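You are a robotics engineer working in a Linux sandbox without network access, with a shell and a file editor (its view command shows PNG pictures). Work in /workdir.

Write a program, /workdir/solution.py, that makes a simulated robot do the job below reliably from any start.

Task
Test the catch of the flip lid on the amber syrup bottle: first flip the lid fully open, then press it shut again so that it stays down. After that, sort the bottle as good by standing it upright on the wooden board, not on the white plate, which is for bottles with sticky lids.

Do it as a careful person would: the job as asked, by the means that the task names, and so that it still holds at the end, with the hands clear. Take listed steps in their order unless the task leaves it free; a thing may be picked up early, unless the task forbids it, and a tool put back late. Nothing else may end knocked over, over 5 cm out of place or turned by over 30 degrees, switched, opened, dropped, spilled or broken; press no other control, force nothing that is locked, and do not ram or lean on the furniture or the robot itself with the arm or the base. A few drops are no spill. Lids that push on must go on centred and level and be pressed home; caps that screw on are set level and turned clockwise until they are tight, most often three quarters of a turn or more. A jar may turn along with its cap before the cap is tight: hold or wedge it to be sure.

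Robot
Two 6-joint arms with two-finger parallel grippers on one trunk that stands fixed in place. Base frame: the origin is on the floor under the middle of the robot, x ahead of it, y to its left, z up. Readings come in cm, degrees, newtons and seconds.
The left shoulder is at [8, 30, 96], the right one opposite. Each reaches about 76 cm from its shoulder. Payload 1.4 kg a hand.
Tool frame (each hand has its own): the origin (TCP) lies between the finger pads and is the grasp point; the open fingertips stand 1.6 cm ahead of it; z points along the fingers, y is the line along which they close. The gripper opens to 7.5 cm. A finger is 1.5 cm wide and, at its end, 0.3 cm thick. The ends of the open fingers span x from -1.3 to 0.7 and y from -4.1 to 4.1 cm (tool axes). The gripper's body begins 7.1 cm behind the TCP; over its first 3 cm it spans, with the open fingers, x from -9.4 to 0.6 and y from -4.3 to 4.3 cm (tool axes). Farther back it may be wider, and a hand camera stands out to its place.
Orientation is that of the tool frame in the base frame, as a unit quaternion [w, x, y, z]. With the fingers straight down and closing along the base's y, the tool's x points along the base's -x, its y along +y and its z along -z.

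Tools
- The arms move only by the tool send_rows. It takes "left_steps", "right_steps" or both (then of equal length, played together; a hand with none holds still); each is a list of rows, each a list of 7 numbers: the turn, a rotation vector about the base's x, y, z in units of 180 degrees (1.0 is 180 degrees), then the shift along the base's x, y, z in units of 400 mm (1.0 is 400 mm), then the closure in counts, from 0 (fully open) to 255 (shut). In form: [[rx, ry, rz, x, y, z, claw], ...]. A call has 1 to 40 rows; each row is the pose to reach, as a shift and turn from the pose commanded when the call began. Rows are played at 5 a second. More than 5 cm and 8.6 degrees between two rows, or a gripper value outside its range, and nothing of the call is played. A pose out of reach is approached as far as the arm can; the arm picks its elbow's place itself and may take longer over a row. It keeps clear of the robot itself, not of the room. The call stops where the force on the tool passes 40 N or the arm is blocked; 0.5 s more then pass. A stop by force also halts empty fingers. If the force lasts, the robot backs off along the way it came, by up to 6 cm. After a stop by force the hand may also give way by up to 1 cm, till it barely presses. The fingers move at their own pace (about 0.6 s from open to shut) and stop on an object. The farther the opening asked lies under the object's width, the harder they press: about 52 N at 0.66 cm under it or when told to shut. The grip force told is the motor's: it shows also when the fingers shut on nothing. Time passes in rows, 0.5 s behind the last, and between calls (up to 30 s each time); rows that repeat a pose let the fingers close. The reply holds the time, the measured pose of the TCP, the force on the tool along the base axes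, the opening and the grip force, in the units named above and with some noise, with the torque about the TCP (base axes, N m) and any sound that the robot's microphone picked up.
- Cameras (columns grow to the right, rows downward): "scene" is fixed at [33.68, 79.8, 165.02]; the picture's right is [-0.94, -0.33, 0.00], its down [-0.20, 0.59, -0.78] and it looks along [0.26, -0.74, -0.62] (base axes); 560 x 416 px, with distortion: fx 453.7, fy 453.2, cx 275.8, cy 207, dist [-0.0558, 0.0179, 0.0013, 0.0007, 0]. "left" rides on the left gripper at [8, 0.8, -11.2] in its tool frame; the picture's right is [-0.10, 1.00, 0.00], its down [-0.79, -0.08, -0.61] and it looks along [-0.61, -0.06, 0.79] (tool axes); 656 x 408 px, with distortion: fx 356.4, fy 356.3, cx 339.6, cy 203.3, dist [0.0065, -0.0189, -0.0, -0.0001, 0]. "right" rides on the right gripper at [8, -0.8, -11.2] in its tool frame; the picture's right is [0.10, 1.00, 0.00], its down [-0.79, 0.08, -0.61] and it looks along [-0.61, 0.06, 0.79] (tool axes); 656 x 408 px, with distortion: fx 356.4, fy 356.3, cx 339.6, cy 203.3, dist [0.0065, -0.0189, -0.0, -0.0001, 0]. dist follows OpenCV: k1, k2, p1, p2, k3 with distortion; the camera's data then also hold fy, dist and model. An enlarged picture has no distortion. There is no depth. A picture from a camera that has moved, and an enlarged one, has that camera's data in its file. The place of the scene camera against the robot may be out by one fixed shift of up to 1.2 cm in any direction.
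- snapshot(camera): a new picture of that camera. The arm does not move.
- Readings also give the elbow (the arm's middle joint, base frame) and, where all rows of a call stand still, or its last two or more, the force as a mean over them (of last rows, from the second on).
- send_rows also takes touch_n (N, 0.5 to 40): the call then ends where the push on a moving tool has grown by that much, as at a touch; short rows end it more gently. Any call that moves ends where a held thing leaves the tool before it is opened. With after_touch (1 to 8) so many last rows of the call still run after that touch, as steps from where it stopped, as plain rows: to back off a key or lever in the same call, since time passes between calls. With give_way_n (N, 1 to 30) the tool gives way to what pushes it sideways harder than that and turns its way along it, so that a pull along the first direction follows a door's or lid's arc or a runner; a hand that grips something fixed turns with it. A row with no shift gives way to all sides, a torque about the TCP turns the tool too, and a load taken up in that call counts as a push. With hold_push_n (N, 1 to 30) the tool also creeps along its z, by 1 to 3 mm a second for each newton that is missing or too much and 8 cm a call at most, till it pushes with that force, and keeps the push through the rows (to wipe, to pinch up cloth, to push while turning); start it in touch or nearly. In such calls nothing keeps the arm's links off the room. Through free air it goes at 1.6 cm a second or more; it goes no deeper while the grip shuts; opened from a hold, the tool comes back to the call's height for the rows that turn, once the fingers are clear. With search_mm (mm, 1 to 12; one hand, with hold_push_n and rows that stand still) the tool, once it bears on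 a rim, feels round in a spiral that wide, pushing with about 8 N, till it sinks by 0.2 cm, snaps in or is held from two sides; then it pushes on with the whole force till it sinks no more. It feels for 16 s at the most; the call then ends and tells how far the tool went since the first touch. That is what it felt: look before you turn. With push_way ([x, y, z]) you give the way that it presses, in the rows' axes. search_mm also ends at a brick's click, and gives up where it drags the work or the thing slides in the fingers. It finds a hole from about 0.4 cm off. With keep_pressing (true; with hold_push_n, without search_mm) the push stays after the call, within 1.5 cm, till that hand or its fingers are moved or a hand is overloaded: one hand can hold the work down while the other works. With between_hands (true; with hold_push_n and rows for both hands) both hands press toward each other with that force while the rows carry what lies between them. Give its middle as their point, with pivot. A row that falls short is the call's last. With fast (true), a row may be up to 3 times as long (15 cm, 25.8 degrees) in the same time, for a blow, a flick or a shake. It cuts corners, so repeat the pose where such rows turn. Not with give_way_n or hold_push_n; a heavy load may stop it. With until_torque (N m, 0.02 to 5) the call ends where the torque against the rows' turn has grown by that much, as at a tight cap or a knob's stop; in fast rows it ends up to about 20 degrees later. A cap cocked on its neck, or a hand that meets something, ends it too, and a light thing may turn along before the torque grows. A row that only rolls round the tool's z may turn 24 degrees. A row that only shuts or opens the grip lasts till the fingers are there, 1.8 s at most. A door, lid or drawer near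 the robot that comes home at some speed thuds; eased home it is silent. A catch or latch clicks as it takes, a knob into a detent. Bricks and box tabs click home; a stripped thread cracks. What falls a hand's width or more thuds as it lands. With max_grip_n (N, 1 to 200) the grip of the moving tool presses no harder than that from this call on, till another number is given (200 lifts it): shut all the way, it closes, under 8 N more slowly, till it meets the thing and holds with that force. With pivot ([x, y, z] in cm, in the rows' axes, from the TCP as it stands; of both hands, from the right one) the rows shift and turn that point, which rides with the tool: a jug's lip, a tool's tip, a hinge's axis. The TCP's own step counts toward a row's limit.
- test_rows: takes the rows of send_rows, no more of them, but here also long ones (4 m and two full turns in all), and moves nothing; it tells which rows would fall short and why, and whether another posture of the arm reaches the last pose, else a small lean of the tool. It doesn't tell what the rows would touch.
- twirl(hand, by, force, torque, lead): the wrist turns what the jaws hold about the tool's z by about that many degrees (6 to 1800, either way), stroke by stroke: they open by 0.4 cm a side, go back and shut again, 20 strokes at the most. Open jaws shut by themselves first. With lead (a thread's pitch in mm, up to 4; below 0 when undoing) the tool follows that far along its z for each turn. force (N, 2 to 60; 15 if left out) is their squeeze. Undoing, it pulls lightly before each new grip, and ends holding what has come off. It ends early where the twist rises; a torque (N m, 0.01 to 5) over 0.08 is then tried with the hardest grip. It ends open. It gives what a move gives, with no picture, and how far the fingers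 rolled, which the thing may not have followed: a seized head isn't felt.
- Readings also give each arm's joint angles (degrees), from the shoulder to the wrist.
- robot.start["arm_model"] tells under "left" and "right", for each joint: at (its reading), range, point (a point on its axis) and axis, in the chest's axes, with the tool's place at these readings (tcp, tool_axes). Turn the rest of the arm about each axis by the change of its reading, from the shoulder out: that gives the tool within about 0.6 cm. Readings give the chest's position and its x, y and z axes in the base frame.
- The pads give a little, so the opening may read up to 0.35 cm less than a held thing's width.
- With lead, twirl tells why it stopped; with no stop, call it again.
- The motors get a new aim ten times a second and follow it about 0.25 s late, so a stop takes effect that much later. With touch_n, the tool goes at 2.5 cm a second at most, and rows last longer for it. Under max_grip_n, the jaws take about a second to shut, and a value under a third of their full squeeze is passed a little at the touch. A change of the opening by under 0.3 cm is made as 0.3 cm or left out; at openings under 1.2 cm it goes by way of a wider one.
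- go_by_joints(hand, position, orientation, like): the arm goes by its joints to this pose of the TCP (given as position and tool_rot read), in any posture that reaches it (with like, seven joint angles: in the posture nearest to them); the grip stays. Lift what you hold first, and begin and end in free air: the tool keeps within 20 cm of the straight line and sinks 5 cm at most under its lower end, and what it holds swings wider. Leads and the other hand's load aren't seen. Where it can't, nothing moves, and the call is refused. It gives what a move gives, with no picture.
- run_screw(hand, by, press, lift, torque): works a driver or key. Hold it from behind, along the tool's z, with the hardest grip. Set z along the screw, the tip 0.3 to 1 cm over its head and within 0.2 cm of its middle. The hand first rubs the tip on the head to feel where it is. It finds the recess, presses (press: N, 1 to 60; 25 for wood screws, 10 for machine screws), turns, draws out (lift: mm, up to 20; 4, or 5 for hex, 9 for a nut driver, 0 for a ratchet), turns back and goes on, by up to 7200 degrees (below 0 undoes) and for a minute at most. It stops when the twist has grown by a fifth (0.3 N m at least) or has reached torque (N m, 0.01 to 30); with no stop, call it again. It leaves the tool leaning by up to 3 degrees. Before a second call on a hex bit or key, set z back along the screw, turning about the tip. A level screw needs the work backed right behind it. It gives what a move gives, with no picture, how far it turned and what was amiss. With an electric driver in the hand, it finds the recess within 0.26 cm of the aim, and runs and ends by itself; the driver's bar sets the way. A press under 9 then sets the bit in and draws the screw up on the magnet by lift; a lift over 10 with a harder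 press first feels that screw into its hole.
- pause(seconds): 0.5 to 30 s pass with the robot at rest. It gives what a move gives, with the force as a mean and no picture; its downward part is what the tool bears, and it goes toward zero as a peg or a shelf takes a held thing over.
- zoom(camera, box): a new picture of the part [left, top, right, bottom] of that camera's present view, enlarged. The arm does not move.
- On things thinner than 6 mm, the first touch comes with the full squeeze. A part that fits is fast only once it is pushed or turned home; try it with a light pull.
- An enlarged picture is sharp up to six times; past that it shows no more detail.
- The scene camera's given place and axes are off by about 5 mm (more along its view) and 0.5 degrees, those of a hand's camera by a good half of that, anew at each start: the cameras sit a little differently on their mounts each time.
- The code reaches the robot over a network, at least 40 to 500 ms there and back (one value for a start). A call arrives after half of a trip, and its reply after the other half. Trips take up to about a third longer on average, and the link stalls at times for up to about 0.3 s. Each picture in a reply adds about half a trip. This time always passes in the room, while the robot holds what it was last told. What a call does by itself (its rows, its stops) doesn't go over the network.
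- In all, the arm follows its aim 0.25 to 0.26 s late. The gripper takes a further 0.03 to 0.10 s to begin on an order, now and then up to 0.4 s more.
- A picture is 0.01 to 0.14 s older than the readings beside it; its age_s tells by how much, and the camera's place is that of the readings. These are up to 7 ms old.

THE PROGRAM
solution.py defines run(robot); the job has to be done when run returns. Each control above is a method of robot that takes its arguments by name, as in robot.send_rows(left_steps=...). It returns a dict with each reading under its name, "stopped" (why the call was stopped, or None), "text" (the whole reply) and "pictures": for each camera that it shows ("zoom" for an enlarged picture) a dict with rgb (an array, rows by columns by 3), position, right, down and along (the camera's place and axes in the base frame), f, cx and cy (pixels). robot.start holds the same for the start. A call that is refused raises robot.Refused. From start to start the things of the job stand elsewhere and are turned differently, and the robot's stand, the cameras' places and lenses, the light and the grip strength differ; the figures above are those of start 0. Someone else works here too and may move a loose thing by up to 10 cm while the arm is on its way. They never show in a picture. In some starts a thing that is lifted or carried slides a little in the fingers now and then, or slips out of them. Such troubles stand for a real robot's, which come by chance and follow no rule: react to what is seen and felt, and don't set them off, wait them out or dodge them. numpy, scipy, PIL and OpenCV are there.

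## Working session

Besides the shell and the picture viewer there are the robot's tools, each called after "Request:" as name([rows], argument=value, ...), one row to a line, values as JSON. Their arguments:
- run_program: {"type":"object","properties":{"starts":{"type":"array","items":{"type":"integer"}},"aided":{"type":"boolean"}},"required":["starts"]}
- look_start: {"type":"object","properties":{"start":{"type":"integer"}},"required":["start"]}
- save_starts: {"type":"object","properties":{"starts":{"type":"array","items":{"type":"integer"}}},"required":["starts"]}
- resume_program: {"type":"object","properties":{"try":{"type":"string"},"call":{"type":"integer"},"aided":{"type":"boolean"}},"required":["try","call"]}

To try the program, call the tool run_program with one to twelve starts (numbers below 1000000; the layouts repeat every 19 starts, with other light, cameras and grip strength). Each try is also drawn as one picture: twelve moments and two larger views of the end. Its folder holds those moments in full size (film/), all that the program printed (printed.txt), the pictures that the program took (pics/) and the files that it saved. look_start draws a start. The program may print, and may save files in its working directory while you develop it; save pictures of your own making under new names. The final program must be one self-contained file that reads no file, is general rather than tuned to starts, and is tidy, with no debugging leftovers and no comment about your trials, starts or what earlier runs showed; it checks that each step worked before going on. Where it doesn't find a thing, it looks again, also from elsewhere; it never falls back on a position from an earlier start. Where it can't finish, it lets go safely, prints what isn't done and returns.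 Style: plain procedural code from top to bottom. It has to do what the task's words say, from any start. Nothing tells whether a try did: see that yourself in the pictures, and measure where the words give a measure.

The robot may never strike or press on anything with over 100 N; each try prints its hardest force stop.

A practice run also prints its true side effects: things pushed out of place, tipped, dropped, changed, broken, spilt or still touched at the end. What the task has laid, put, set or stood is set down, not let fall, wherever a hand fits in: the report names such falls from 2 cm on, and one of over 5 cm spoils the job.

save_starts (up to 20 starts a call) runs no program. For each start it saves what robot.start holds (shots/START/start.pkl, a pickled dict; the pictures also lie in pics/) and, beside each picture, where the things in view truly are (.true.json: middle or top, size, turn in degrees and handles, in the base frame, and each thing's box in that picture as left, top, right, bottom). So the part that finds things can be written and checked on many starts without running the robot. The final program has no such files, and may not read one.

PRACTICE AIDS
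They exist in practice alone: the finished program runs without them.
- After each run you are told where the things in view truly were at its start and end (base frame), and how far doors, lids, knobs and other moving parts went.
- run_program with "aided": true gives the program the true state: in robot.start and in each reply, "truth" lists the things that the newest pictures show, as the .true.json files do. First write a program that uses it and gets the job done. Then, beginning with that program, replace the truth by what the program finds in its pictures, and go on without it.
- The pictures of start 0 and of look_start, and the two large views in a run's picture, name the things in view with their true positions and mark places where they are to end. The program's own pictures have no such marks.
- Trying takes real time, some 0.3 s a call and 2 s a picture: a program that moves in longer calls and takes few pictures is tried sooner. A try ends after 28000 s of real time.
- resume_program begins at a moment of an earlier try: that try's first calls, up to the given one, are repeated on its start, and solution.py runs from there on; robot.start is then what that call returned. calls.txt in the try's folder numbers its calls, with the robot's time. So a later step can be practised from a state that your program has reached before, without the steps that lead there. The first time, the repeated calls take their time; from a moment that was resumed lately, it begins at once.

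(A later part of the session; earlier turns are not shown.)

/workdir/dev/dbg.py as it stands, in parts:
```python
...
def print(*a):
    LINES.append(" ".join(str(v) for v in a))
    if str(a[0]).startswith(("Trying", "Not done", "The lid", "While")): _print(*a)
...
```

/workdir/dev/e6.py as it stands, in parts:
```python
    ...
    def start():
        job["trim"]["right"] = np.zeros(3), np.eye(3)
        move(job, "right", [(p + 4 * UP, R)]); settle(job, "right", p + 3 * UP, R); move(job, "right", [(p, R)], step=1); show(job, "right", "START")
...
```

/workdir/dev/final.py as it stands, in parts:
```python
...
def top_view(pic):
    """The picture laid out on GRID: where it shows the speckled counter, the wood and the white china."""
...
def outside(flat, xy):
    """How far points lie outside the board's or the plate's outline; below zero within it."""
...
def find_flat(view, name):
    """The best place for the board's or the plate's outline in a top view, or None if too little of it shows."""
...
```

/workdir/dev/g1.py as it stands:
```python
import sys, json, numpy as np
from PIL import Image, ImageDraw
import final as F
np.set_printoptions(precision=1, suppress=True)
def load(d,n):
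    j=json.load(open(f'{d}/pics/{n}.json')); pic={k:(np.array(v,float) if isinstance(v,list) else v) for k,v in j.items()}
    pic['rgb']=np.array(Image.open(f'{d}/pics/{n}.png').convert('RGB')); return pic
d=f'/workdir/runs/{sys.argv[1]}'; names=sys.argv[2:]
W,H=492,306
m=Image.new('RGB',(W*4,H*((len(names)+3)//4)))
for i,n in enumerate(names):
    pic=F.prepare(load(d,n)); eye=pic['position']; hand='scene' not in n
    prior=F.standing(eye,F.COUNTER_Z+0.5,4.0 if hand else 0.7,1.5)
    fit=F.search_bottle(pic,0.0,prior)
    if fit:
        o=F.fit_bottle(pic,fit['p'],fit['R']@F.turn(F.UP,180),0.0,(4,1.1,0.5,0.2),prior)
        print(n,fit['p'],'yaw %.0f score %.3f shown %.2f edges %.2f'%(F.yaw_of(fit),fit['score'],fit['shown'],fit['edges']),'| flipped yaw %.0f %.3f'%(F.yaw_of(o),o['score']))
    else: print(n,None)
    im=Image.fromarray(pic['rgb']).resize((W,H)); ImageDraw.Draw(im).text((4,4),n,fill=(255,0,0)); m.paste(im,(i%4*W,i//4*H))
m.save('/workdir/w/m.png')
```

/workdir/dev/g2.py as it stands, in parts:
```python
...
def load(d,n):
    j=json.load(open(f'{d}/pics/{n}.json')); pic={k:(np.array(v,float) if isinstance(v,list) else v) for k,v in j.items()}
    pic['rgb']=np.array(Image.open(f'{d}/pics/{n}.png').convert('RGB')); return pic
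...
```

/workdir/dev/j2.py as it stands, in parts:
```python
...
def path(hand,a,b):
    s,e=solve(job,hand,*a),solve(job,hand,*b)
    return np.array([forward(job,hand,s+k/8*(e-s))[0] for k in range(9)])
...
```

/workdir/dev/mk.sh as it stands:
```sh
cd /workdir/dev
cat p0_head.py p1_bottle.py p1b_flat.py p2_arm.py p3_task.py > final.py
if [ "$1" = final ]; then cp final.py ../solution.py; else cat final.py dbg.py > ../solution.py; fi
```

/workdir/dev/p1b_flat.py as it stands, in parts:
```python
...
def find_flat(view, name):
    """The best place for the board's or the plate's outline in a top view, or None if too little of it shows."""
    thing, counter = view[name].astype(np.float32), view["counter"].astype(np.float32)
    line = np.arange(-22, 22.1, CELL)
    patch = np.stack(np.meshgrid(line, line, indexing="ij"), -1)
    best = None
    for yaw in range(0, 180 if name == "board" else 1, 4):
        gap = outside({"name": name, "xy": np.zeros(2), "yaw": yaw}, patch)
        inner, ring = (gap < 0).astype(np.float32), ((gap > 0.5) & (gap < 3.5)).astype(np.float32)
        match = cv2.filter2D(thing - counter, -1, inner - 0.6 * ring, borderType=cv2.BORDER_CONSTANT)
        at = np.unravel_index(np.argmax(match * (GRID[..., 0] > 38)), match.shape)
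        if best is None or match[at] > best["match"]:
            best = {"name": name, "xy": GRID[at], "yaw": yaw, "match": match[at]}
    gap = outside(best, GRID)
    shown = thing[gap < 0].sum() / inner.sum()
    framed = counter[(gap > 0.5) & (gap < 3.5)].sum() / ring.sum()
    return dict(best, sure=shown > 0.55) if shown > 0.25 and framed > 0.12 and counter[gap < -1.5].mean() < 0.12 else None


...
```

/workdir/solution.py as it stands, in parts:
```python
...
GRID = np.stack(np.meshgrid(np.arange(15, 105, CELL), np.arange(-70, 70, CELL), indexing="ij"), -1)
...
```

View /workdir/w/m.png

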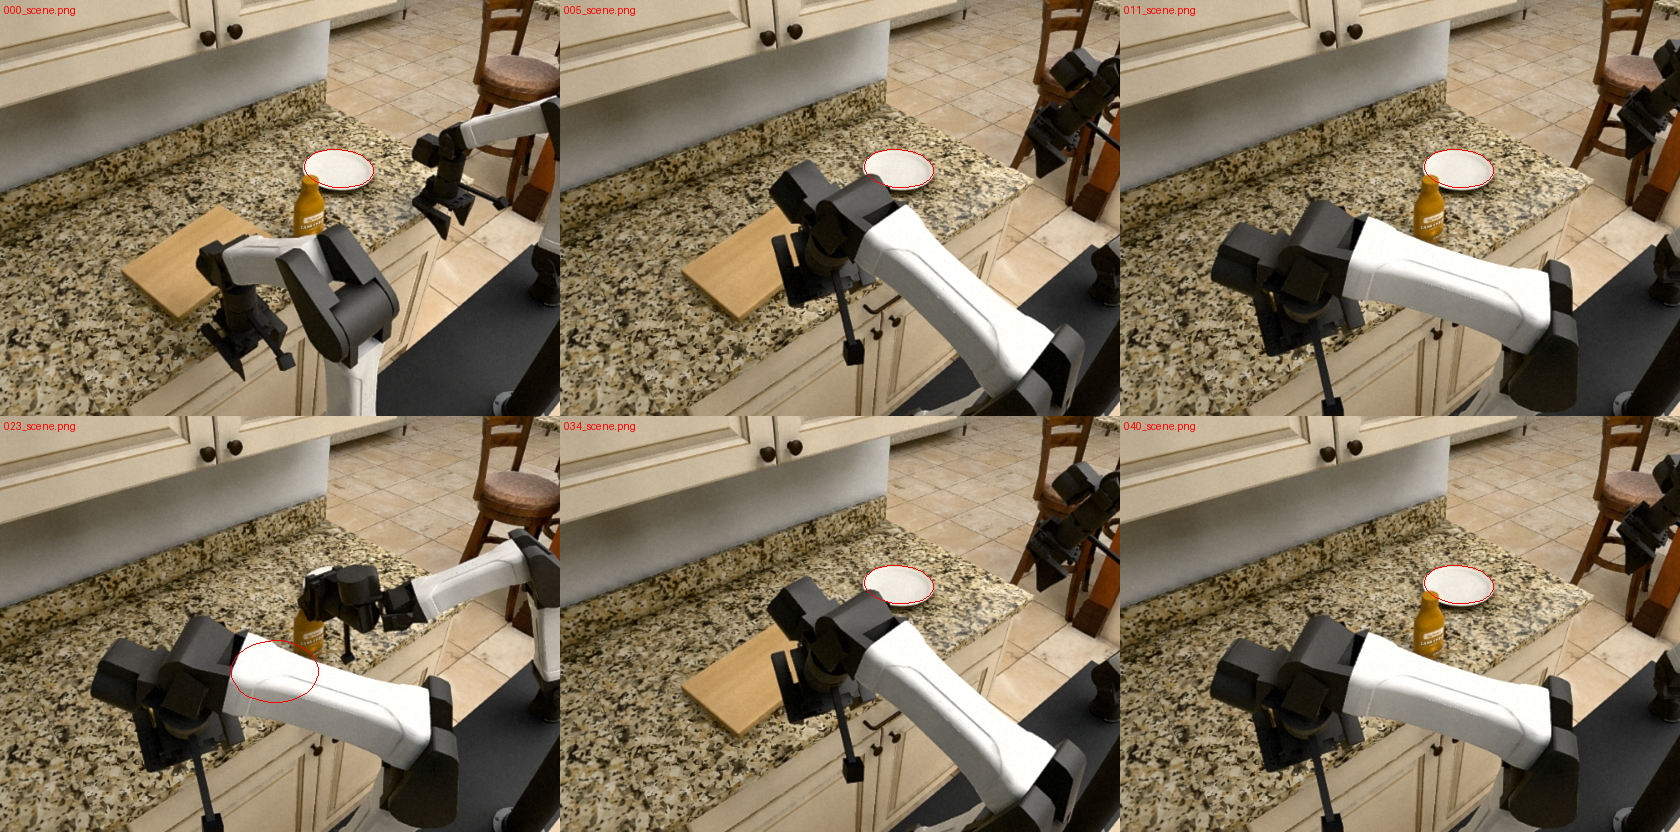

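View /workdir/runs/026_start214/film.png

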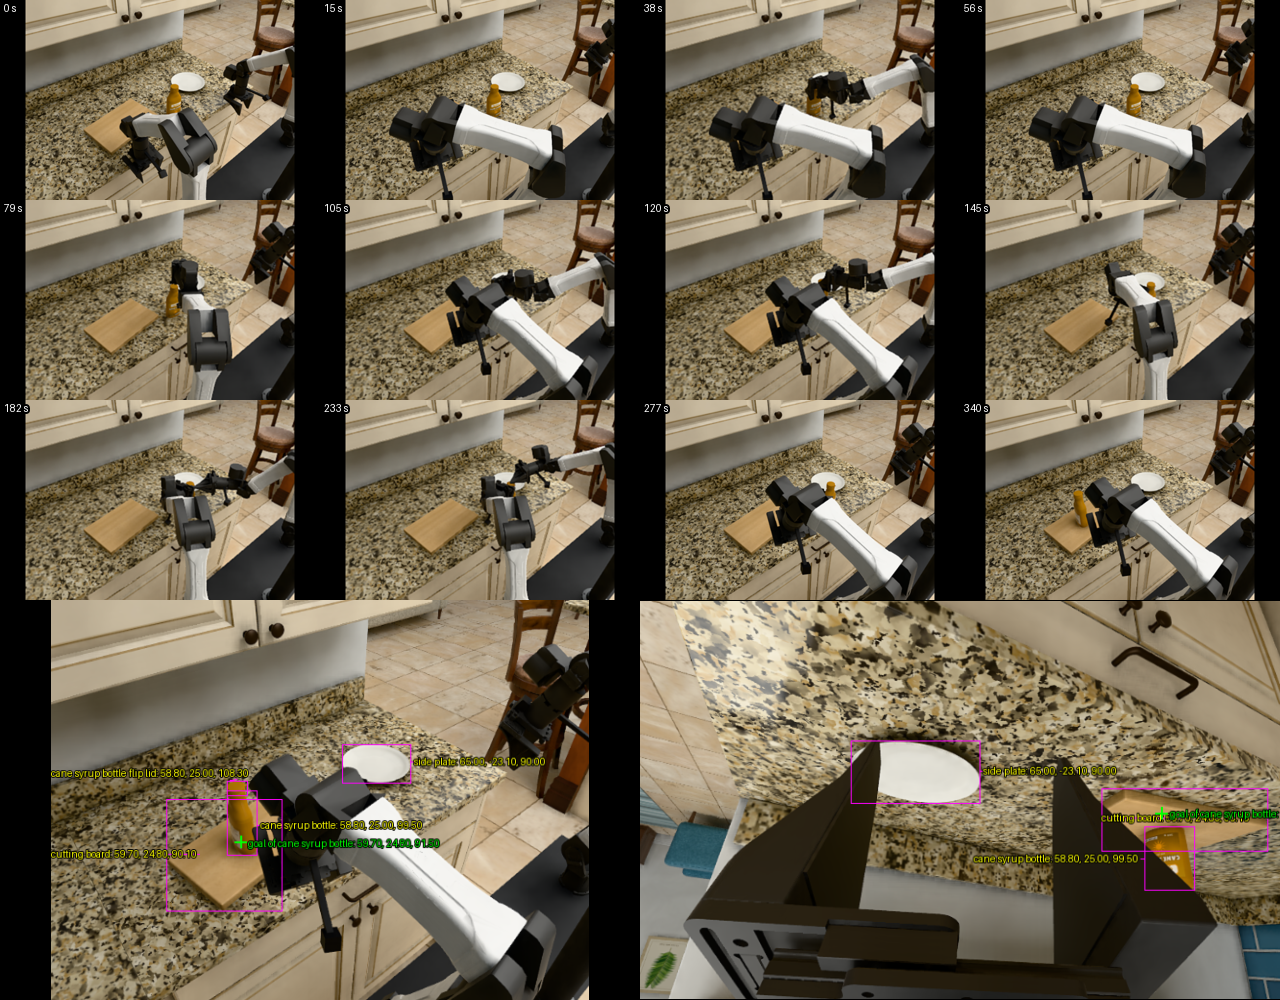

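```bash
cd /workdir/dev; ls /workdir/shots | head -30 | tr '\n' ' '; cat > g5.py <<'E'
import json,glob,os,re,sys,pickle,numpy as np
from PIL import Image
from multiprocessing import Pool
import cv2; cv2.setNumThreads(1)
import final as F
TRUE={}
for f in glob.glob('/workdir/shots/*/pics/*.true.json'):
    s=int(f.split('/')[3]); j=json.load(open(f)); j=j if isinstance(j,list) else j.get('things',j)
    for t in j:
        if 'plate' in t['name']: TRUE[s%19]=np.array(t['centre'][:2])
def one(f):
    s=int(re.search(r'start(\d+)',f).group(1))
    pic={k:(np.array(v,float) if isinstance(v,list) else v) for k,v in json.load(open(f[:-3]+'json')).items()}
    pic['rgb']=np.array(Image.open(f).convert('RGB')); v=F.top_view(pic); p=F.find_flat(v,'plate')
    if not p: return (f,s,None)
    gap=F.outside(p,F.GRID); ring=(gap>1)&(gap<4)
    return (f,s,p['xy'],float(np.linalg.norm(p['xy']-TRUE[s%19])) if s%19 in TRUE else -1,float(v['plate'][ring].mean()),float(v['plate'][gap<0].mean()),float(v['counter'][ring].mean()))
if __name__=='__main__':
    print('layouts with plate truth',len(TRUE))
    fs=[f for r in ('022','023','025','026') for f in sorted(glob.glob(f'/workdir/runs/{r}_start*/pics/*_scene.png')) if '/000_' not in f]
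    res=Pool(2).map(one,fs,8); pickle.dump(res,open('g5.pkl','wb'))
    good=[r for r in res if r[2] is not None and 0<=r[3]<8]; bad=[r for r in res if r[2] is not None and not 0<=r[3]<8]
    print(len(res),'none',sum(r[2] is None for r in res),'good',len(good),'other',len(bad))
    print('spill of good',np.percentile([r[4] for r in good],[50,90,95,99,100]).round(3))
    for r in bad: print(r[0].split('/')[3],os.path.basename(r[0]),r[2],*['%.2f'%v for v in r[3:]])
E
time OMP_NUM_THREADS=1 timeout 560 python3 g5.py
```

```text
0 1 10 11 12 13 14 15 16 17 18 2 3 4 49 5 50 51 52 53 54 55 56 57 58 59 6 60 61 62 layouts with plate truth 18
278 none 29 good 228 other 21
spill of good [0.    0.    0.001 0.03  0.088]
022_start100 018_scene.png [ 43.5 -39. ] 26.74 0.18 0.67 0.23
022_start102 005_scene.png [ 80. -29.] -1.00 0.00 0.95 0.89
022_start102 016_scene.png [ 79.5 -29. ] -1.00 0.00 0.95 0.91
022_start102 037_scene.png [ 79.5 -29. ] -1.00 0.00 0.95 0.90
022_start102 049_scene.png [ 79.5 -29. ] -1.00 0.00 0.95 0.90
022_start102 065_scene.png [ 80. -29.] -1.00 0.00 0.94 0.89
022_start102 076_scene.png [ 80. -29.] -1.00 0.00 0.95 0.90
022_start102 088_scene.png [ 80. -29.] -1.00 0.00 0.95 0.90
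022_start102 168_scene.png [ 80. -29.] -1.00 0.00 0.94 0.89
023_start2017 018_scene.png [ 44.5 -55. ] 28.05 0.15 0.66 0.14
026_start214 023_scene.png [49.5 10. ] 36.55 0.16 0.78 0.14
026_start216 005_scene.png [ 78.5 -32. ] -1.00 0.00 0.87 0.71
026_start216 016_scene.png [ 78.5 -32. ] -1.00 0.00 0.56 0.55
026_start216 040_scene.png [ 78.5 -32. ] -1.00 0.00 0.95 0.77
026_start216 053_scene.png [ 78.5 -32. ] -1.00 0.00 0.95 0.78
026_start216 072_scene.png [ 78.5 -32. ] -1.00 0.00 0.95 0.77
026_start216 083_scene.png [ 78.5 -32. ] -1.00 0.00 0.95 0.77
026_start216 095_scene.png [ 78.5 -32. ] -1.00 0.00 0.95 0.77
026_start216 180_scene.png [ 78.5 -32. ] -1.00 0.00 0.95 0.76
026_start218 005_scene.png [102.  60.] 94.90 0.01 0.42 0.62
026_start218 017_scene.png [41. 46.] 73.59 0.20 0.71 0.46
real	0m8.116s
user	0m12.640s
sys	0m2.254s
```

```bash
cd /workdir/dev; python3 - <<'E'
s=open('p1b_flat.py').read()
a='''    gap = outside(best, GRID)
'''
b='''    gap = outside(best, GRID)
    if name == "plate" and thing[(gap > 1) & (gap < 4)].mean() > 0.12:
        return None  # white that runs on past the rim belongs to a forearm
'''
assert s.count(a)==1
open('p1b_flat.py','w').write(s.replace(a,b))
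E
bash mk.sh final; diff final_025.py ../solution.py; cp ../solution.py final_027.py; OMP_NUM_THREADS=1 python3 g5.py | grep -v "start102\|start216"
```

```text
445a446,447
>     if name == "plate" and thing[(gap > 1) & (gap < 4)].mean() > 0.12:
>         return None  # white that runs on past the rim belongs to a forearm
layouts with plate truth 18
278 none 33 good 228 other 17
spill of good [0.    0.    0.001 0.03  0.088]
026_start218 005_scene.png [102.  60.] 94.90 0.01 0.42 0.62
```

Request:
run_program(starts=[300,301,302,303,304,305,306,307,308,309,310,311], aided=false)

```text
start 300: the program ran to its end; ended at 302 s after 170 calls; force stops 0; side effects: none; picture: runs/027_start300/film.png
truly, at the start (base frame, cm): cane syrup bottle flip lid middle [51.9, -8.2, 106.1], turned to -0.0 degrees (shut 0.0, open 150.0); cane syrup bottle middle [51.9, -8.2, 97.3], turned 84.0 degrees; cutting board middle [50.4, 16.1, 90.1], turned 120.0 degrees; side plate middle [48.2, -34.0, 90.0], turned 0.0 degrees; dish cabinet drawer middle [49.2, 2.5, 76.2], slid to 0.0 (shut 0.0, open 39.0)
truly, at the end (base frame, cm): cane syrup bottle flip lid middle [49.4, 16.6, 108.3], turned to -0.0 degrees (shut 0.0, open 150.0); cane syrup bottle middle [49.4, 16.6, 99.5], turned -15.0 degrees; cutting board middle [50.4, 16.1, 90.1], turned 120.0 degrees; side plate middle [48.2, -34.0, 90.0], turned 0.0 degrees
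truly, parts that move: cane syrup bottle flip lid turns from 0 (shut) to 150 (open) degrees: -0 at the start, -0 to 150 on the way, -0 at the end; dish cabinet drawer slides from 0 (shut) to 390 (open) mm: 0 at the start, 0 to 0 on the way, 0 at the end
Trying again: the bottle has slid in the fingers
The lid was flipped open and pressed shut, and the bottle stands on the board.

start 301: the program ran to its end; ended at 214 s after 136 calls; force stops 0; side effects: none; picture: runs/027_start301/film.png
truly, at the start (base frame, cm): cane syrup bottle flip lid middle [54.9, 6.2, 106.1], turned to -0.0 degrees (shut 0.0, open 150.0); cane syrup bottle middle [54.9, 6.2, 97.3], turned -5.0 degrees; cutting board middle [65.3, 29.6, 90.1], turned -72.0 degrees; dish cabinet drawer middle [49.2, 7.5, 76.2], slid to 0.0 (shut 0.0, open 39.0); side plate middle [55.0, -20.9, 90.0], turned 0.0 degrees
truly, at the end (base frame, cm): cane syrup bottle flip lid middle [65.2, 31.9, 108.3], turned to -0.0 degrees (shut 0.0, open 150.0); cane syrup bottle middle [65.2, 32.0, 99.5], turned 6.0 degrees; cutting board middle [65.3, 29.6, 90.1], turned -72.0 degrees; side plate middle [55.0, -20.9, 90.0], turned 0.0 degrees
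truly, parts that move: cane syrup bottle flip lid turns from 0 (shut) to 150 (open) degrees: -0 at the start, -0 to 150 on the way, -0 at the end; dish cabinet drawer slides from 0 (shut) to 390 (open) mm: 0 at the start, 0 to 0 on the way, 0 at the end
The lid was flipped open and pressed shut, and the bottle stands on the board.

start 302: the program ran to its end; ended at 323 s after 180 calls; force stops 0; side effects: none; picture: runs/027_start302/film.png
truly, at the start (base frame, cm): cane syrup bottle flip lid middle [51.5, -16.3, 106.1], turned to -0.0 degrees (shut 0.0, open 150.0); cane syrup bottle middle [51.5, -16.3, 97.3], turned 125.0 degrees; cutting board middle [61.1, 12.3, 90.1], turned 15.0 degrees; side plate middle [60.0, -34.2, 90.0], turned 0.0 degrees; dish cabinet drawer middle [54.2, -2.5, 76.2], slid to 0.0 (shut 0.0, open 39.0)
truly, at the end (base frame, cm): cane syrup bottle flip lid middle [62.5, 13.1, 108.3], turned to -0.0 degrees (shut 0.0, open 150.0); cane syrup bottle middle [62.5, 13.1, 99.5], turned -15.0 degrees; cutting board middle [61.1, 12.3, 90.1], turned 15.0 degrees; side plate middle [60.0, -34.2, 90.0], turned 0.0 degrees
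truly, parts that move: cane syrup bottle flip lid turns from 0 (shut) to 150 (open) degrees: -0 at the start, -0 to 150 on the way, -0 at the end; dish cabinet drawer slides from 0 (shut) to 390 (open) mm: 0 at the start, 0 to 0 on the way, 0 at the end
The lid was flipped open and pressed shut, and the bottle stands on the board.

start 303: the program ran to its end; ended at 242 s after 141 calls; force stops 0; side effects: none; picture: runs/027_start303/film.png
truly, at the start (base frame, cm): cane syrup bottle flip lid middle [59.7, 0.6, 106.1], turned to -0.0 degrees (shut 0.0, open 150.0); cane syrup bottle middle [59.7, 0.6, 97.3], turned -8.0 degrees; cutting board middle [71.0, 30.4, 90.1], turned 92.0 degrees; side plate middle [60.0, -23.1, 90.0], turned 0.0 degrees; dish cabinet drawer middle [54.2, 2.5, 76.2], slid to 0.0 (shut 0.0, open 39.0)
truly, at the end (base frame, cm): cane syrup bottle flip lid middle [72.8, 31.5, 108.3], turned to -0.0 degrees (shut 0.0, open 150.0); cane syrup bottle middle [72.8, 31.6, 99.5], turned 3.0 degrees; cutting board middle [71.0, 30.4, 90.1], turned 92.0 degrees; side plate middle [60.0, -23.1, 90.0], turned 0.0 degrees
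truly, parts that move: cane syrup bottle flip lid turns from 0 (shut) to 150 (open) degrees: -0 at the start, -0 to 150 on the way, -0 at the end; dish cabinet drawer slides from 0 (shut) to 390 (open) mm: 0 at the start, 0 to 0 on the way, 0 at the end
The lid was flipped open and pressed shut, and the bottle stands on the board.

start 304: the program ran to its end; ended at 312 s after 160 calls; force stops 0; side effects: none; picture: runs/027_start304/film.png
truly, at the start (base frame, cm): cane syrup bottle flip lid middle [61.3, -3.2, 106.1], turned to -0.0 degrees (shut 0.0, open 150.0); cane syrup bottle middle [61.3, -3.2, 97.3], turned 38.0 degrees; cutting board middle [59.1, 26.1, 90.1], turned -116.0 degrees; dish cabinet drawer middle [54.2, 7.5, 76.2], slid to 0.0 (shut 0.0, open 39.0); side plate middle [70.0, -29.0, 90.0], turned 0.0 degrees
truly, at the end (base frame, cm): cane syrup bottle flip lid middle [58.0, 27.0, 108.3], turned to -0.0 degrees (shut 0.0, open 150.0); cane syrup bottle middle [58.0, 27.0, 99.5], turned -4.0 degrees; cutting board middle [59.1, 26.1, 90.1], turned -116.0 degrees
truly, parts that move: cane syrup bottle flip lid turns from 0 (shut) to 150 (open) degrees: -0 at the start, -0 to 150 on the way, -0 at the end; dish cabinet drawer slides from 0 (shut) to 390 (open) mm: 0 at the start, 0 to 0 on the way, 0 at the end
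The lid was flipped open and pressed shut, and the bottle stands on the board.

start 305: the program ran to its end; ended at 307 s after 179 calls; force stops 0; side effects: none; picture: runs/027_start305/film.png
truly, at the start (base frame, cm): cane syrup bottle flip lid middle [50.7, -11.8, 106.1], turned to -0.0 degrees (shut 0.0, open 150.0); cane syrup bottle middle [50.7, -11.8, 97.3], turned 96.0 degrees; cutting board middle [63.1, 16.4, 90.1], turned -159.0 degrees; side plate middle [57.1, -34.0, 90.0], turned 0.0 degrees; dish cabinet drawer middle [59.2, 2.5, 76.2], slid to 0.0 (shut 0.0, open 39.0)
truly, at the end (base frame, cm): cane syrup bottle flip lid middle [63.3, 17.9, 108.3], turned to -0.0 degrees (shut 0.0, open 150.0); cane syrup bottle middle [63.3, 18.0, 99.5], turned -16.0 degrees; cutting board middle [63.1, 16.4, 90.1], turned -159.0 degrees; side plate middle [57.1, -34.0, 90.0], turned 0.0 degrees
truly, parts that move: cane syrup bottle flip lid turns from 0 (shut) to 150 (open) degrees: -0 at the start, -0 to 150 on the way, -0 at the end; dish cabinet drawer slides from 0 (shut) to 390 (open) mm: 0 at the start, 0 to 0 on the way, 0 at the end
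Trying again: the bottle has slid in the fingers
The lid was flipped open and pressed shut, and the bottle stands on the board.

start 306: the program ran to its end; ended at 202 s after 127 calls; force stops 0; side effects: none; picture: runs/027_start306/film.png
truly, at the start (base frame, cm): cane syrup bottle flip lid middle [48.8, -16.1, 106.1], turned to -0.0 degrees (shut 0.0, open 150.0); cane syrup bottle middle [48.8, -16.1, 97.3], turned -90.0 degrees; cutting board middle [55.1, 18.7, 90.1], turned 132.0 degrees; side plate middle [50.4, -39.0, 90.0], turned 0.0 degrees; dish cabinet drawer middle [54.2, -2.5, 76.2], slid to 0.0 (shut 0.0, open 39.0)
truly, at the end (base frame, cm): cane syrup bottle flip lid middle [55.2, 19.0, 108.3], turned to -0.0 degrees (shut 0.0, open 150.0); cane syrup bottle middle [55.2, 19.1, 99.5], turned -11.0 degrees; cutting board middle [55.1, 18.7, 90.1], turned 132.0 degrees; side plate middle [50.4, -39.0, 90.0], turned 0.0 degrees
truly, parts that move: cane syrup bottle flip lid turns from 0 (shut) to 150 (open) degrees: -0 at the start, -0 to 150 on the way, -0 at the end; dish cabinet drawer slides from 0 (shut) to 390 (open) mm: 0 at the start, 0 to 0 on the way, 0 at the end
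The lid was flipped open and pressed shut, and the bottle stands on the board.

start 307: the program ran to its end; ended at 199 s after 124 calls; force stops 0; side effects: none; picture: runs/027_start307/film.png
truly, at the start (base frame, cm): cane syrup bottle flip lid middle [48.8, -8.9, 106.1], turned to -0.0 degrees (shut 0.0, open 150.0); cane syrup bottle middle [48.8, -8.9, 97.3], turned -102.0 degrees; cutting board middle [68.7, 16.9, 90.1], turned 167.0 degrees; dish cabinet drawer middle [49.2, 2.5, 76.2], slid to 0.0 (shut 0.0, open 39.0); side plate middle [63.1, -34.0, 90.0], turned 0.0 degrees
truly, at the end (base frame, cm): cane syrup bottle flip lid middle [69.7, 17.8, 108.3], turned to -0.0 degrees (shut 0.0, open 150.0); cane syrup bottle middle [69.7, 17.9, 99.5], turned -13.0 degrees; cutting board middle [68.7, 16.9, 90.1], turned 167.0 degrees; side plate middle [63.1, -34.0, 90.0], turned 0.0 degrees
truly, parts that move: cane syrup bottle flip lid turns from 0 (shut) to 150 (open) degrees: -0 at the start, -0 to 150 on the way, -0 at the end; dish cabinet drawer slides from 0 (shut) to 390 (open) mm: 0 at the start, 0 to 0 on the way, 0 at the end
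The lid was flipped open and pressed shut, and the bottle stands on the board.

start 308: the program ran to its end; ended at 289 s after 166 calls; force stops 0; side effects: none; picture: runs/027_start308/film.png
truly, at the start (base frame, cm): cane syrup bottle flip lid middle [43.7, -14.4, 106.1], turned to -0.0 degrees (shut 0.0, open 150.0); cane syrup bottle middle [43.7, -14.4, 97.3], turned -177.0 degrees; cutting board middle [52.9, 22.0, 90.1], turned 93.0 degrees; side plate middle [48.1, -29.0, 90.0], turned 0.0 degrees; dish cabinet drawer middle [49.2, 7.5, 76.2], slid to 0.0 (shut 0.0, open 39.0)
truly, at the end (base frame, cm): cane syrup bottle flip lid middle [54.6, 25.1, 108.3], turned to -0.0 degrees (shut 0.0, open 150.0); cane syrup bottle middle [54.6, 25.1, 99.5], turned -8.0 degrees; cutting board middle [52.9, 22.0, 90.1], turned 93.0 degrees; side plate middle [48.1, -29.0, 90.0], turned 0.0 degrees
truly, parts that move: cane syrup bottle flip lid turns from 0 (shut) to 150 (open) degrees: -0 at the start, -0 to 150 on the way, -0 at the end; dish cabinet drawer slides from 0 (shut) to 390 (open) mm: 0 at the start, 0 to 0 on the way, 0 at the end
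Trying again: stopped in row 10 (left hand): the held thing left the tool; the commanded pose is now the measured one
The lid was flipped open and pressed shut, and the bottle stands on the board.

start 309: the program ran to its end; ended at 233 s after 132 calls; force stops 0; side effects: none; picture: runs/027_start309/film.png
truly, at the start (base frame, cm): cane syrup bottle flip lid middle [50.0, 1.3, 106.1], turned to -0.0 degrees (shut 0.0, open 150.0); cane syrup bottle middle [50.0, 1.3, 97.3], turned -99.0 degrees; cutting board middle [59.7, 24.8, 90.1], turned -79.0 degrees; side plate middle [65.0, -23.1, 90.0], turned 0.0 degrees; dish cabinet drawer middle [59.2, 2.5, 76.2], slid to 0.0 (shut 0.0, open 39.0)
truly, at the end (base frame, cm): cane syrup bottle flip lid middle [60.4, 24.3, 108.3], turned to -0.0 degrees (shut 0.0, open 150.0); cane syrup bottle middle [60.4, 24.3, 99.5], turned -8.0 degrees; cutting board middle [59.7, 24.8, 90.1], turned -79.0 degrees; side plate middle [65.0, -23.1, 90.0], turned 0.0 degrees
truly, parts that move: cane syrup bottle flip lid turns from 0 (shut) to 150 (open) degrees: -0 at the start, -0 to 150 on the way, -0 at the end; dish cabinet drawer slides from 0 (shut) to 390 (open) mm: 0 at the start, 0 to 0 on the way, 0 at the end
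The lid was flipped open and pressed shut, and the bottle stands on the board.

start 310: the program ran to its end; ended at 210 s after 137 calls; force stops 0; side effects: none; picture: runs/027_start310/film.png
truly, at the start (base frame, cm): cane syrup bottle flip lid middle [46.7, -11.4, 106.1], turned to -0.0 degrees (shut 0.0, open 150.0); cane syrup bottle middle [46.7, -11.4, 97.3], turned -143.0 degrees; cutting board middle [53.1, 17.6, 90.1], turned 24.0 degrees; side plate middle [60.0, -38.5, 90.0], turned 0.0 degrees; dish cabinet drawer middle [54.2, 2.5, 76.2], slid to 0.0 (shut 0.0, open 39.0)
truly, at the end (base frame, cm): cane syrup bottle flip lid middle [52.5, 17.8, 108.3], turned to -0.0 degrees (shut 0.0, open 150.0); cane syrup bottle middle [52.6, 17.9, 99.5], turned -16.0 degrees; cutting board middle [53.1, 17.6, 90.1], turned 24.0 degrees; side plate middle [60.0, -38.5, 90.0], turned 0.0 degrees
truly, parts that move: cane syrup bottle flip lid turns from 0 (shut) to 150 (open) degrees: -0 at the start, -0 to 150 on the way, -0 at the end; dish cabinet drawer slides from 0 (shut) to 390 (open) mm: 0 at the start, 0 to 0 on the way, 0 at the end
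The lid was flipped open and pressed shut, and the bottle stands on the board.

start 311: the program ran to its end; ended at 365 s after 203 calls; force stops 0; side effects: none; picture: runs/027_start311/film.png
truly, at the start (base frame, cm): cane syrup bottle flip lid middle [66.4, -10.0, 106.1], turned to -0.0 degrees (shut 0.0, open 150.0); cane syrup bottle middle [66.4, -10.0, 97.3], turned 88.0 degrees; cutting board middle [73.1, 15.3, 90.1], turned -39.0 degrees; dish cabinet drawer middle [54.2, 7.5, 76.2], slid to 0.0 (shut 0.0, open 39.0)
truly, at the end (base frame, cm): cane syrup bottle flip lid middle [73.1, 15.3, 108.3], turned to -0.0 degrees (shut 0.0, open 150.0); cane syrup bottle middle [73.1, 15.4, 99.5], turned -14.0 degrees; cutting board middle [73.1, 15.3, 90.1], turned -39.0 degrees
truly, parts that move: cane syrup bottle flip lid turns from 0 (shut) to 150 (open) degrees: -0 at the start, -0 to 150 on the way, -0 at the end; dish cabinet drawer slides from 0 (shut) to 390 (open) mm: 0 at the start, 0 to 0 on the way, 0 at the end
Trying again: the bottle stands elsewhere now
Trying again: the bottle is not standing where it was
Trying again: the bottle stands elsewhere now
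Trying again: stopped in row 6 (left hand): the held thing left the tool; the commanded pose is now the measured one
The lid was flipped open and pressed shut, and the bottle stands on the board.
```

```bash
cd /workdir/dev; ls /workdir/runs/027_start311/pics | grep png | tr '\n' ' '; echo; OMP_NUM_THREADS=1 python3 g1.py 027_start311 $(ls /workdir/runs/027_start311/pics | grep png | sed 's/.png//' | sed -n 3,18p)
```

```text
000_left.png 000_right.png 000_scene.png 005_scene.png 008_right.png 012_scene.png 015_right.png 018_right.png 023_scene.png 044_scene.png 045_right.png 048_right.png 052_scene.png 053_right.png 056_right.png 060_scene.png 061_right.png 064_left.png 067_left.png 072_scene.png 088_scene.png 089_right.png 090_left.png 093_right.png 096_right.png 101_scene.png 113_scene.png 114_right.png 115_left.png 117_left.png 121_left.png 129_right.png 132_right.png 135_right.png 154_right.png 166_right.png 185_right.png 196_scene.png 197_right.png 198_left.png 200_left.png 203_left.png 221_right.png 226_right.png 234_left.png 238_right.png 
000_scene [69.  -8.6 88.9] yaw 90 score 0.858 shown 1.00 edges 0.74 | flipped yaw -93 0.561
005_scene [68.7 -8.9 89.4] yaw -97 score 0.768 shown 0.87 edges 0.71 | flipped yaw 95 0.758
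008_right [ 66.9 -10.5  89.3] yaw 83 score 0.895 shown 1.00 edges 0.68 | flipped yaw -82 0.369
012_scene [68.7 -8.8 89.2] yaw 92 score 0.773 shown 0.86 edges 0.71 | flipped yaw -98 0.751
015_right [ 66.8 -10.5  89.6] yaw 84 score 0.878 shown 1.00 edges 0.65 | flipped yaw -91 0.383
018_right [ 78.  -13.1  94.3] yaw -18 score 0.692 shown 0.66 edges 0.37 | flipped yaw 171 0.677
023_scene [68.6 -8.9 89.3] yaw 90 score 0.822 shown 0.69 edges 0.63 | flipped yaw -92 0.403
044_scene None
045_right [53.9 -0.9 79.2] yaw -179 score 0.771 shown 0.94 edges 0.50 | flipped yaw -2 0.573
048_right [ 51.9 -10.3  88.6] yaw -7 score 0.700 shown 0.88 edges 0.35 | flipped yaw -170 0.591
052_scene None
053_right [54.  -1.1 79.4] yaw 179 score 0.767 shown 0.93 edges 0.52 | flipped yaw -7 0.566
056_right [45.8 -7.6 89.4] yaw 170 score 0.774 shown 0.74 edges 0.68 | flipped yaw -9 0.633
060_scene None
061_right [53.5 -1.7 79.9] yaw 177 score 0.777 shown 0.93 edges 0.51 | flipped yaw -7 0.565
064_left [46.6 -7.6 89.9] yaw 174 score 0.852 shown 1.00 edges 0.71 | flipped yaw -9 0.390
```

View /workdir/w/m.png

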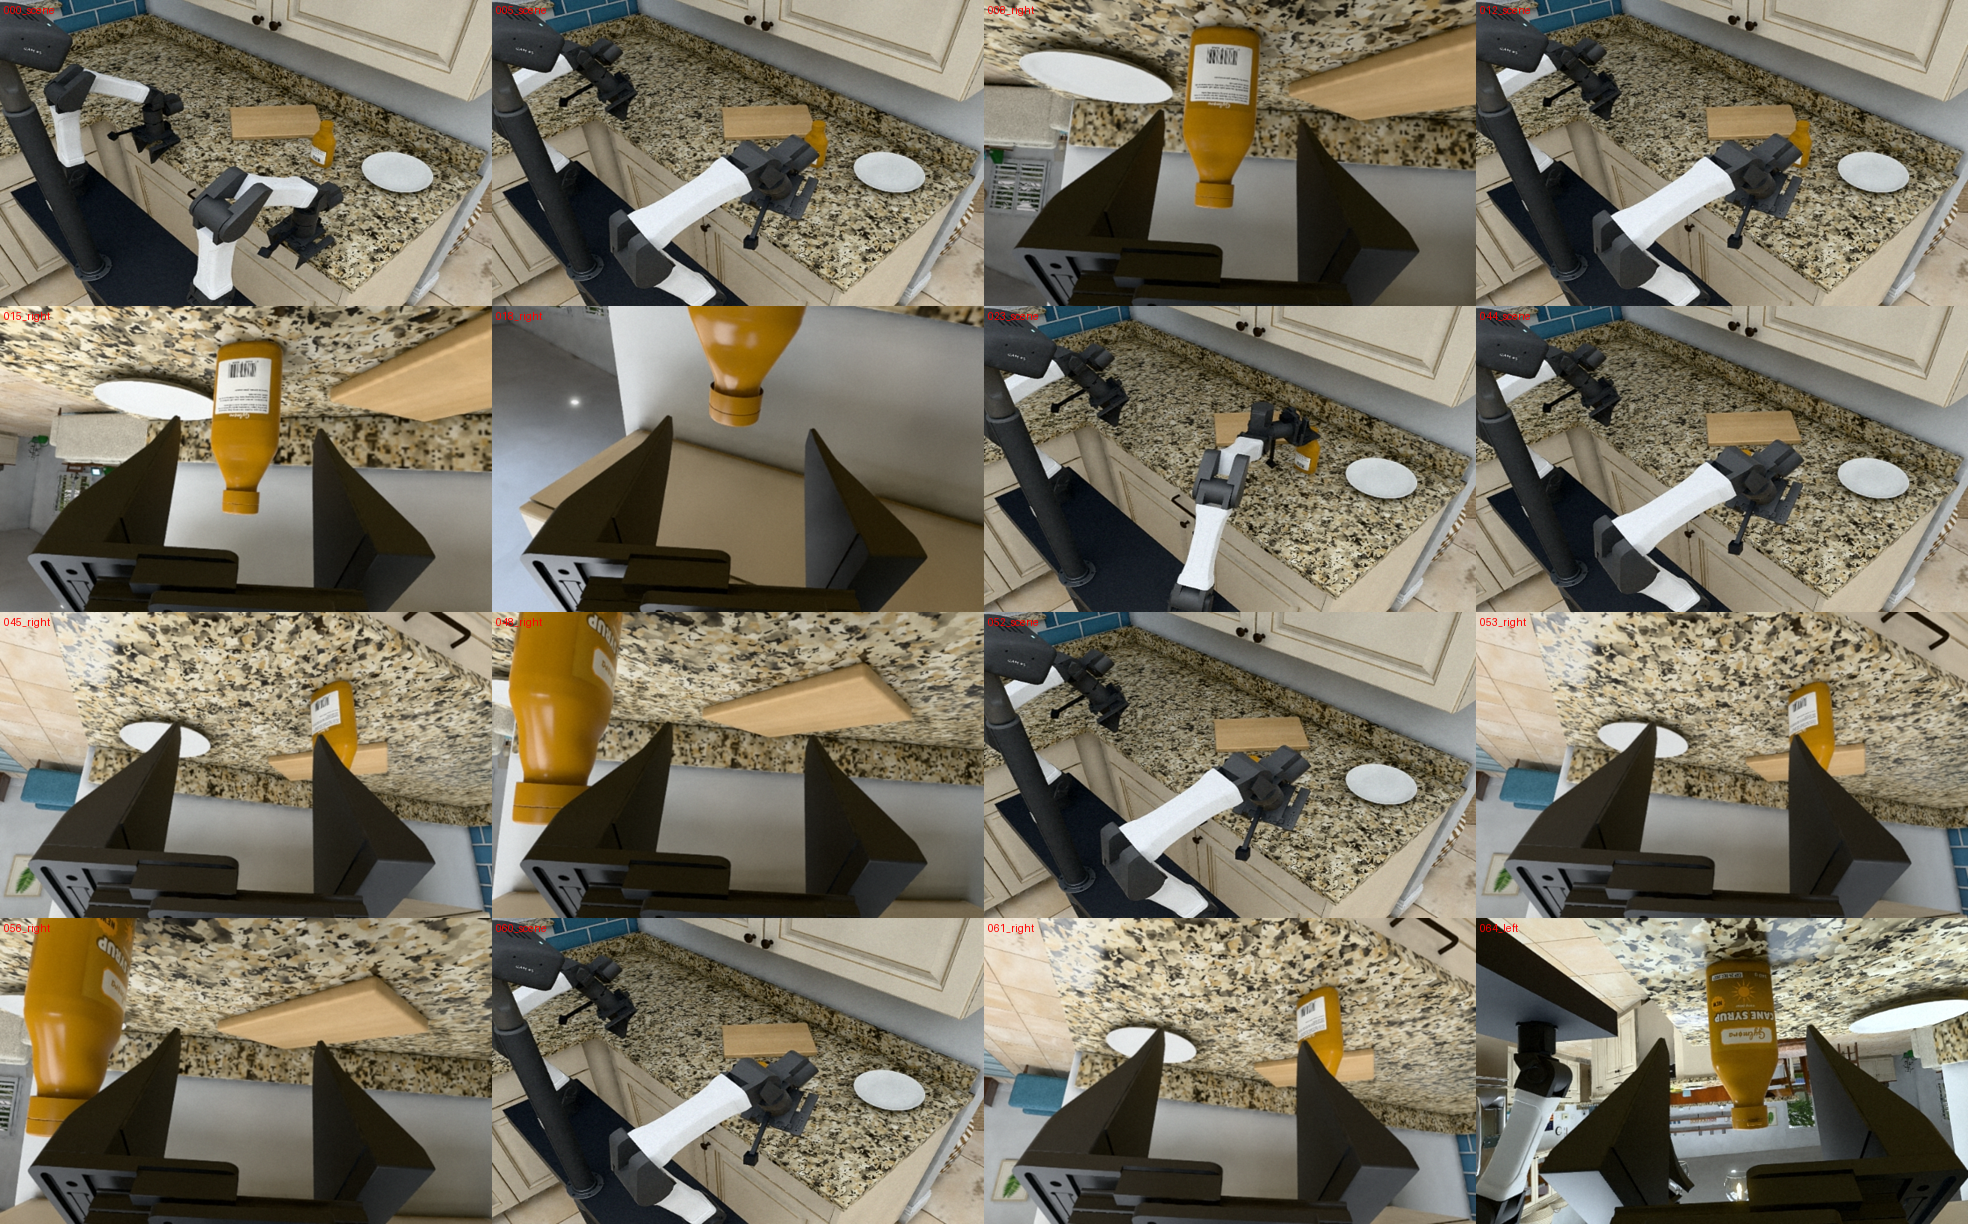

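Request:
run_program(starts=[312,313,314,315,316,317,318], aided=false)

```text
start 312: the program ran to its end; ended at 247 s after 141 calls; force stops 0; side effects: none; picture: runs/028_start312/film.png
truly, at the start (base frame, cm): cane syrup bottle flip lid middle [54.0, 5.2, 106.1], turned to -0.0 degrees (shut 0.0, open 150.0); cane syrup bottle middle [54.0, 5.2, 97.3], turned -48.0 degrees; cutting board middle [68.2, 35.1, 90.1], turned -1.0 degrees; side plate middle [60.0, -23.7, 90.0], turned 0.0 degrees; dish cabinet drawer middle [54.2, 2.5, 76.2], slid to 0.0 (shut 0.0, open 39.0)
truly, at the end (base frame, cm): cane syrup bottle flip lid middle [66.5, 36.4, 108.3], turned to -0.0 degrees (shut 0.0, open 150.0); cane syrup bottle middle [66.5, 36.4, 99.5], turned 1.0 degrees; cutting board middle [68.2, 35.1, 90.1], turned -1.0 degrees; side plate middle [60.0, -23.7, 90.0], turned 0.0 degrees
truly, parts that move: cane syrup bottle flip lid turns from 0 (shut) to 150 (open) degrees: -0 at the start, -0 to 150 on the way, -0 at the end; dish cabinet drawer slides from 0 (shut) to 390 (open) mm: 0 at the start, 0 to 0 on the way, 0 at the end
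The lid was flipped open and pressed shut, and the bottle stands on the board.

start 313: the program ran to its end; ended at 237 s after 134 calls; force stops 0; side effects: none; picture: runs/028_start313/film.png
truly, at the start (base frame, cm): cane syrup bottle flip lid middle [66.3, -0.1, 106.1], turned to -0.0 degrees (shut 0.0, open 150.0); cane syrup bottle middle [66.3, -0.1, 97.3], turned -29.0 degrees; cutting board middle [68.0, 25.8, 90.1], turned 64.0 degrees; side plate middle [60.0, -25.1, 90.0], turned 0.0 degrees; dish cabinet drawer middle [54.2, 7.5, 76.2], slid to 0.0 (shut 0.0, open 39.0)
truly, at the end (base frame, cm): cane syrup bottle flip lid middle [66.8, 25.3, 108.3], turned to -0.0 degrees (shut 0.0, open 150.0); cane syrup bottle middle [66.8, 25.4, 99.5], turned -7.0 degrees; cutting board middle [68.0, 25.8, 90.1], turned 64.0 degrees; side plate middle [60.0, -25.1, 90.0], turned 0.0 degrees
truly, parts that move: cane syrup bottle flip lid turns from 0 (shut) to 150 (open) degrees: -0 at the start, -0 to 150 on the way, -0 at the end; dish cabinet drawer slides from 0 (shut) to 390 (open) mm: 0 at the start, 0 to 0 on the way, 0 at the end
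The lid was flipped open and pressed shut, and the bottle stands on the board.

start 314: the program ran to its end; ended at 221 s after 127 calls; force stops 0; side effects: none; picture: runs/028_start314/film.png
truly, at the start (base frame, cm): cane syrup bottle flip lid middle [45.5, -2.6, 106.1], turned to -0.0 degrees (shut 0.0, open 150.0); cane syrup bottle middle [45.5, -2.6, 97.3], turned -20.0 degrees; cutting board middle [53.9, 22.4, 90.1], turned -58.0 degrees; side plate middle [60.0, -20.7, 90.0], turned 0.0 degrees; dish cabinet drawer middle [54.2, 2.5, 76.2], slid to 0.0 (shut 0.0, open 39.0)
truly, at the end (base frame, cm): cane syrup bottle flip lid middle [54.8, 23.0, 108.3], turned to -0.0 degrees (shut 0.0, open 150.0); cane syrup bottle middle [54.8, 23.1, 99.5], turned -3.0 degrees; cutting board middle [53.9, 22.4, 90.1], turned -58.0 degrees; side plate middle [60.0, -20.7, 90.0], turned 0.0 degrees
truly, parts that move: cane syrup bottle flip lid turns from 0 (shut) to 150 (open) degrees: -0 at the start, -0 to 150 on the way, -0 at the end; dish cabinet drawer slides from 0 (shut) to 390 (open) mm: 0 at the start, 0 to 0 on the way, 0 at the end
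The lid was flipped open and pressed shut, and the bottle stands on the board.

start 315: the program ran to its end; ended at 228 s after 125 calls; force stops 0; side effects: none; picture: runs/028_start315/film.png
truly, at the start (base frame, cm): cane syrup bottle flip lid middle [57.9, -20.5, 106.1], turned to -0.0 degrees (shut 0.0, open 150.0); cane syrup bottle middle [57.9, -20.5, 97.3], turned -49.0 degrees; cutting board middle [58.6, 7.6, 90.1], turned -85.0 degrees; side plate middle [55.3, -39.0, 90.0], turned 0.0 degrees; dish cabinet drawer middle [54.2, -2.5, 76.2], slid to 0.0 (shut 0.0, open 39.0)
truly, at the end (base frame, cm): cane syrup bottle flip lid middle [57.7, 9.0, 108.3], turned to -0.0 degrees (shut 0.0, open 150.0); cane syrup bottle middle [57.7, 9.1, 99.5], turned -25.0 degrees; cutting board middle [58.6, 7.6, 90.1], turned -85.0 degrees; side plate middle [55.3, -39.0, 90.0], turned 0.0 degrees
truly, parts that move: cane syrup bottle flip lid turns from 0 (shut) to 150 (open) degrees: -0 at the start, -0 to 150 on the way, -0 at the end; dish cabinet drawer slides from 0 (shut) to 390 (open) mm: 0 at the start, 0 to 0 on the way, 0 at the end
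The lid was flipped open and pressed shut, and the bottle stands on the board.

start 316: the program ran to its end; ended at 228 s after 136 calls; force stops 0; side effects: none; picture: runs/028_start316/film.png
truly, at the start (base frame, cm): cane syrup bottle flip lid middle [62.3, -13.5, 106.1], turned to -0.0 degrees (shut 0.0, open 150.0); cane syrup bottle middle [62.3, -13.5, 97.3], turned -31.0 degrees; cutting board middle [56.6, 24.5, 90.1], turned 107.0 degrees; side plate middle [55.0, -34.0, 90.0], turned 0.0 degrees; dish cabinet drawer middle [54.2, 2.5, 76.2], slid to 0.0 (shut 0.0, open 39.0)
truly, at the end (base frame, cm): cane syrup bottle flip lid middle [57.7, 24.7, 108.3], turned to -0.0 degrees (shut 0.0, open 150.0); cane syrup bottle middle [57.7, 24.7, 99.5], turned -7.0 degrees; cutting board middle [56.6, 24.5, 90.1], turned 107.0 degrees; side plate middle [55.0, -34.0, 90.0], turned 0.0 degrees
truly, parts that move: cane syrup bottle flip lid turns from 0 (shut) to 150 (open) degrees: -0 at the start, -0 to 150 on the way, -0 at the end; dish cabinet drawer slides from 0 (shut) to 390 (open) mm: 0 at the start, 0 to 0 on the way, 0 at the end
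The lid was flipped open and pressed shut, and the bottle stands on the board.

start 317: the program ran to its end; ended at 299 s after 158 calls; force stops 0; side effects: none; picture: runs/028_start317/film.png
truly, at the start (base frame, cm): cane syrup bottle flip lid middle [59.2, -3.2, 106.1], turned to -0.0 degrees (shut 0.0, open 150.0); cane syrup bottle middle [59.2, -3.2, 97.3], turned 50.0 degrees; cutting board middle [55.7, 24.4, 90.1], turned -68.0 degrees; side plate middle [60.0, -29.2, 90.0], turned 0.0 degrees; dish cabinet drawer middle [54.2, -2.5, 76.2], slid to 0.0 (shut 0.0, open 39.0)
truly, at the end (base frame, cm): cane syrup bottle flip lid middle [55.9, 26.3, 108.3], turned to -0.0 degrees (shut 0.0, open 150.0); cane syrup bottle middle [55.9, 26.3, 99.5], turned -9.0 degrees; cutting board middle [55.7, 24.4, 90.1], turned -68.0 degrees; side plate middle [60.0, -29.2, 90.0], turned 0.0 degrees
truly, parts that move: cane syrup bottle flip lid turns from 0 (shut) to 150 (open) degrees: -0 at the start, -0 to 150 on the way, -0 at the end; dish cabinet drawer slides from 0 (shut) to 390 (open) mm: 0 at the start, 0 to 0 on the way, 0 at the end
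The lid was flipped open and pressed shut, and the bottle stands on the board.

start 318: the program ran to its end; ended at 276 s after 172 calls; force stops 0; side effects: none; picture: runs/028_start318/film.png
truly, at the start (base frame, cm): cane syrup bottle flip lid middle [45.4, -20.5, 106.1], turned to -0.0 degrees (shut 0.0, open 150.0); cane syrup bottle middle [45.4, -20.5, 97.3], turned 79.0 degrees; cutting board middle [57.5, 16.5, 90.1], turned -128.0 degrees; side plate middle [48.3, -39.0, 90.0], turned 0.0 degrees; dish cabinet drawer middle [54.2, -2.5, 76.2], slid to 0.0 (shut 0.0, open 39.0)
truly, at the end (base frame, cm): cane syrup bottle flip lid middle [59.5, 18.6, 108.3], turned to -0.0 degrees (shut 0.0, open 150.0); cane syrup bottle middle [59.5, 18.6, 99.5], turned -12.0 degrees; cutting board middle [57.5, 16.5, 90.1], turned -128.0 degrees; side plate middle [48.3, -39.0, 90.0], turned 0.0 degrees
truly, parts that move: cane syrup bottle flip lid turns from 0 (shut) to 150 (open) degrees: -0 at the start, -0 to 150 on the way, -0 at the end; dish cabinet drawer slides from 0 (shut) to 390 (open) mm: 0 at the start, 0 to 0 on the way, 0 at the end
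Trying again: stopped in row 5 (right hand): the held thing left the tool; the commanded pose is now the measured one
The lid was flipped open and pressed shut, and the bottle stands on the board.
```

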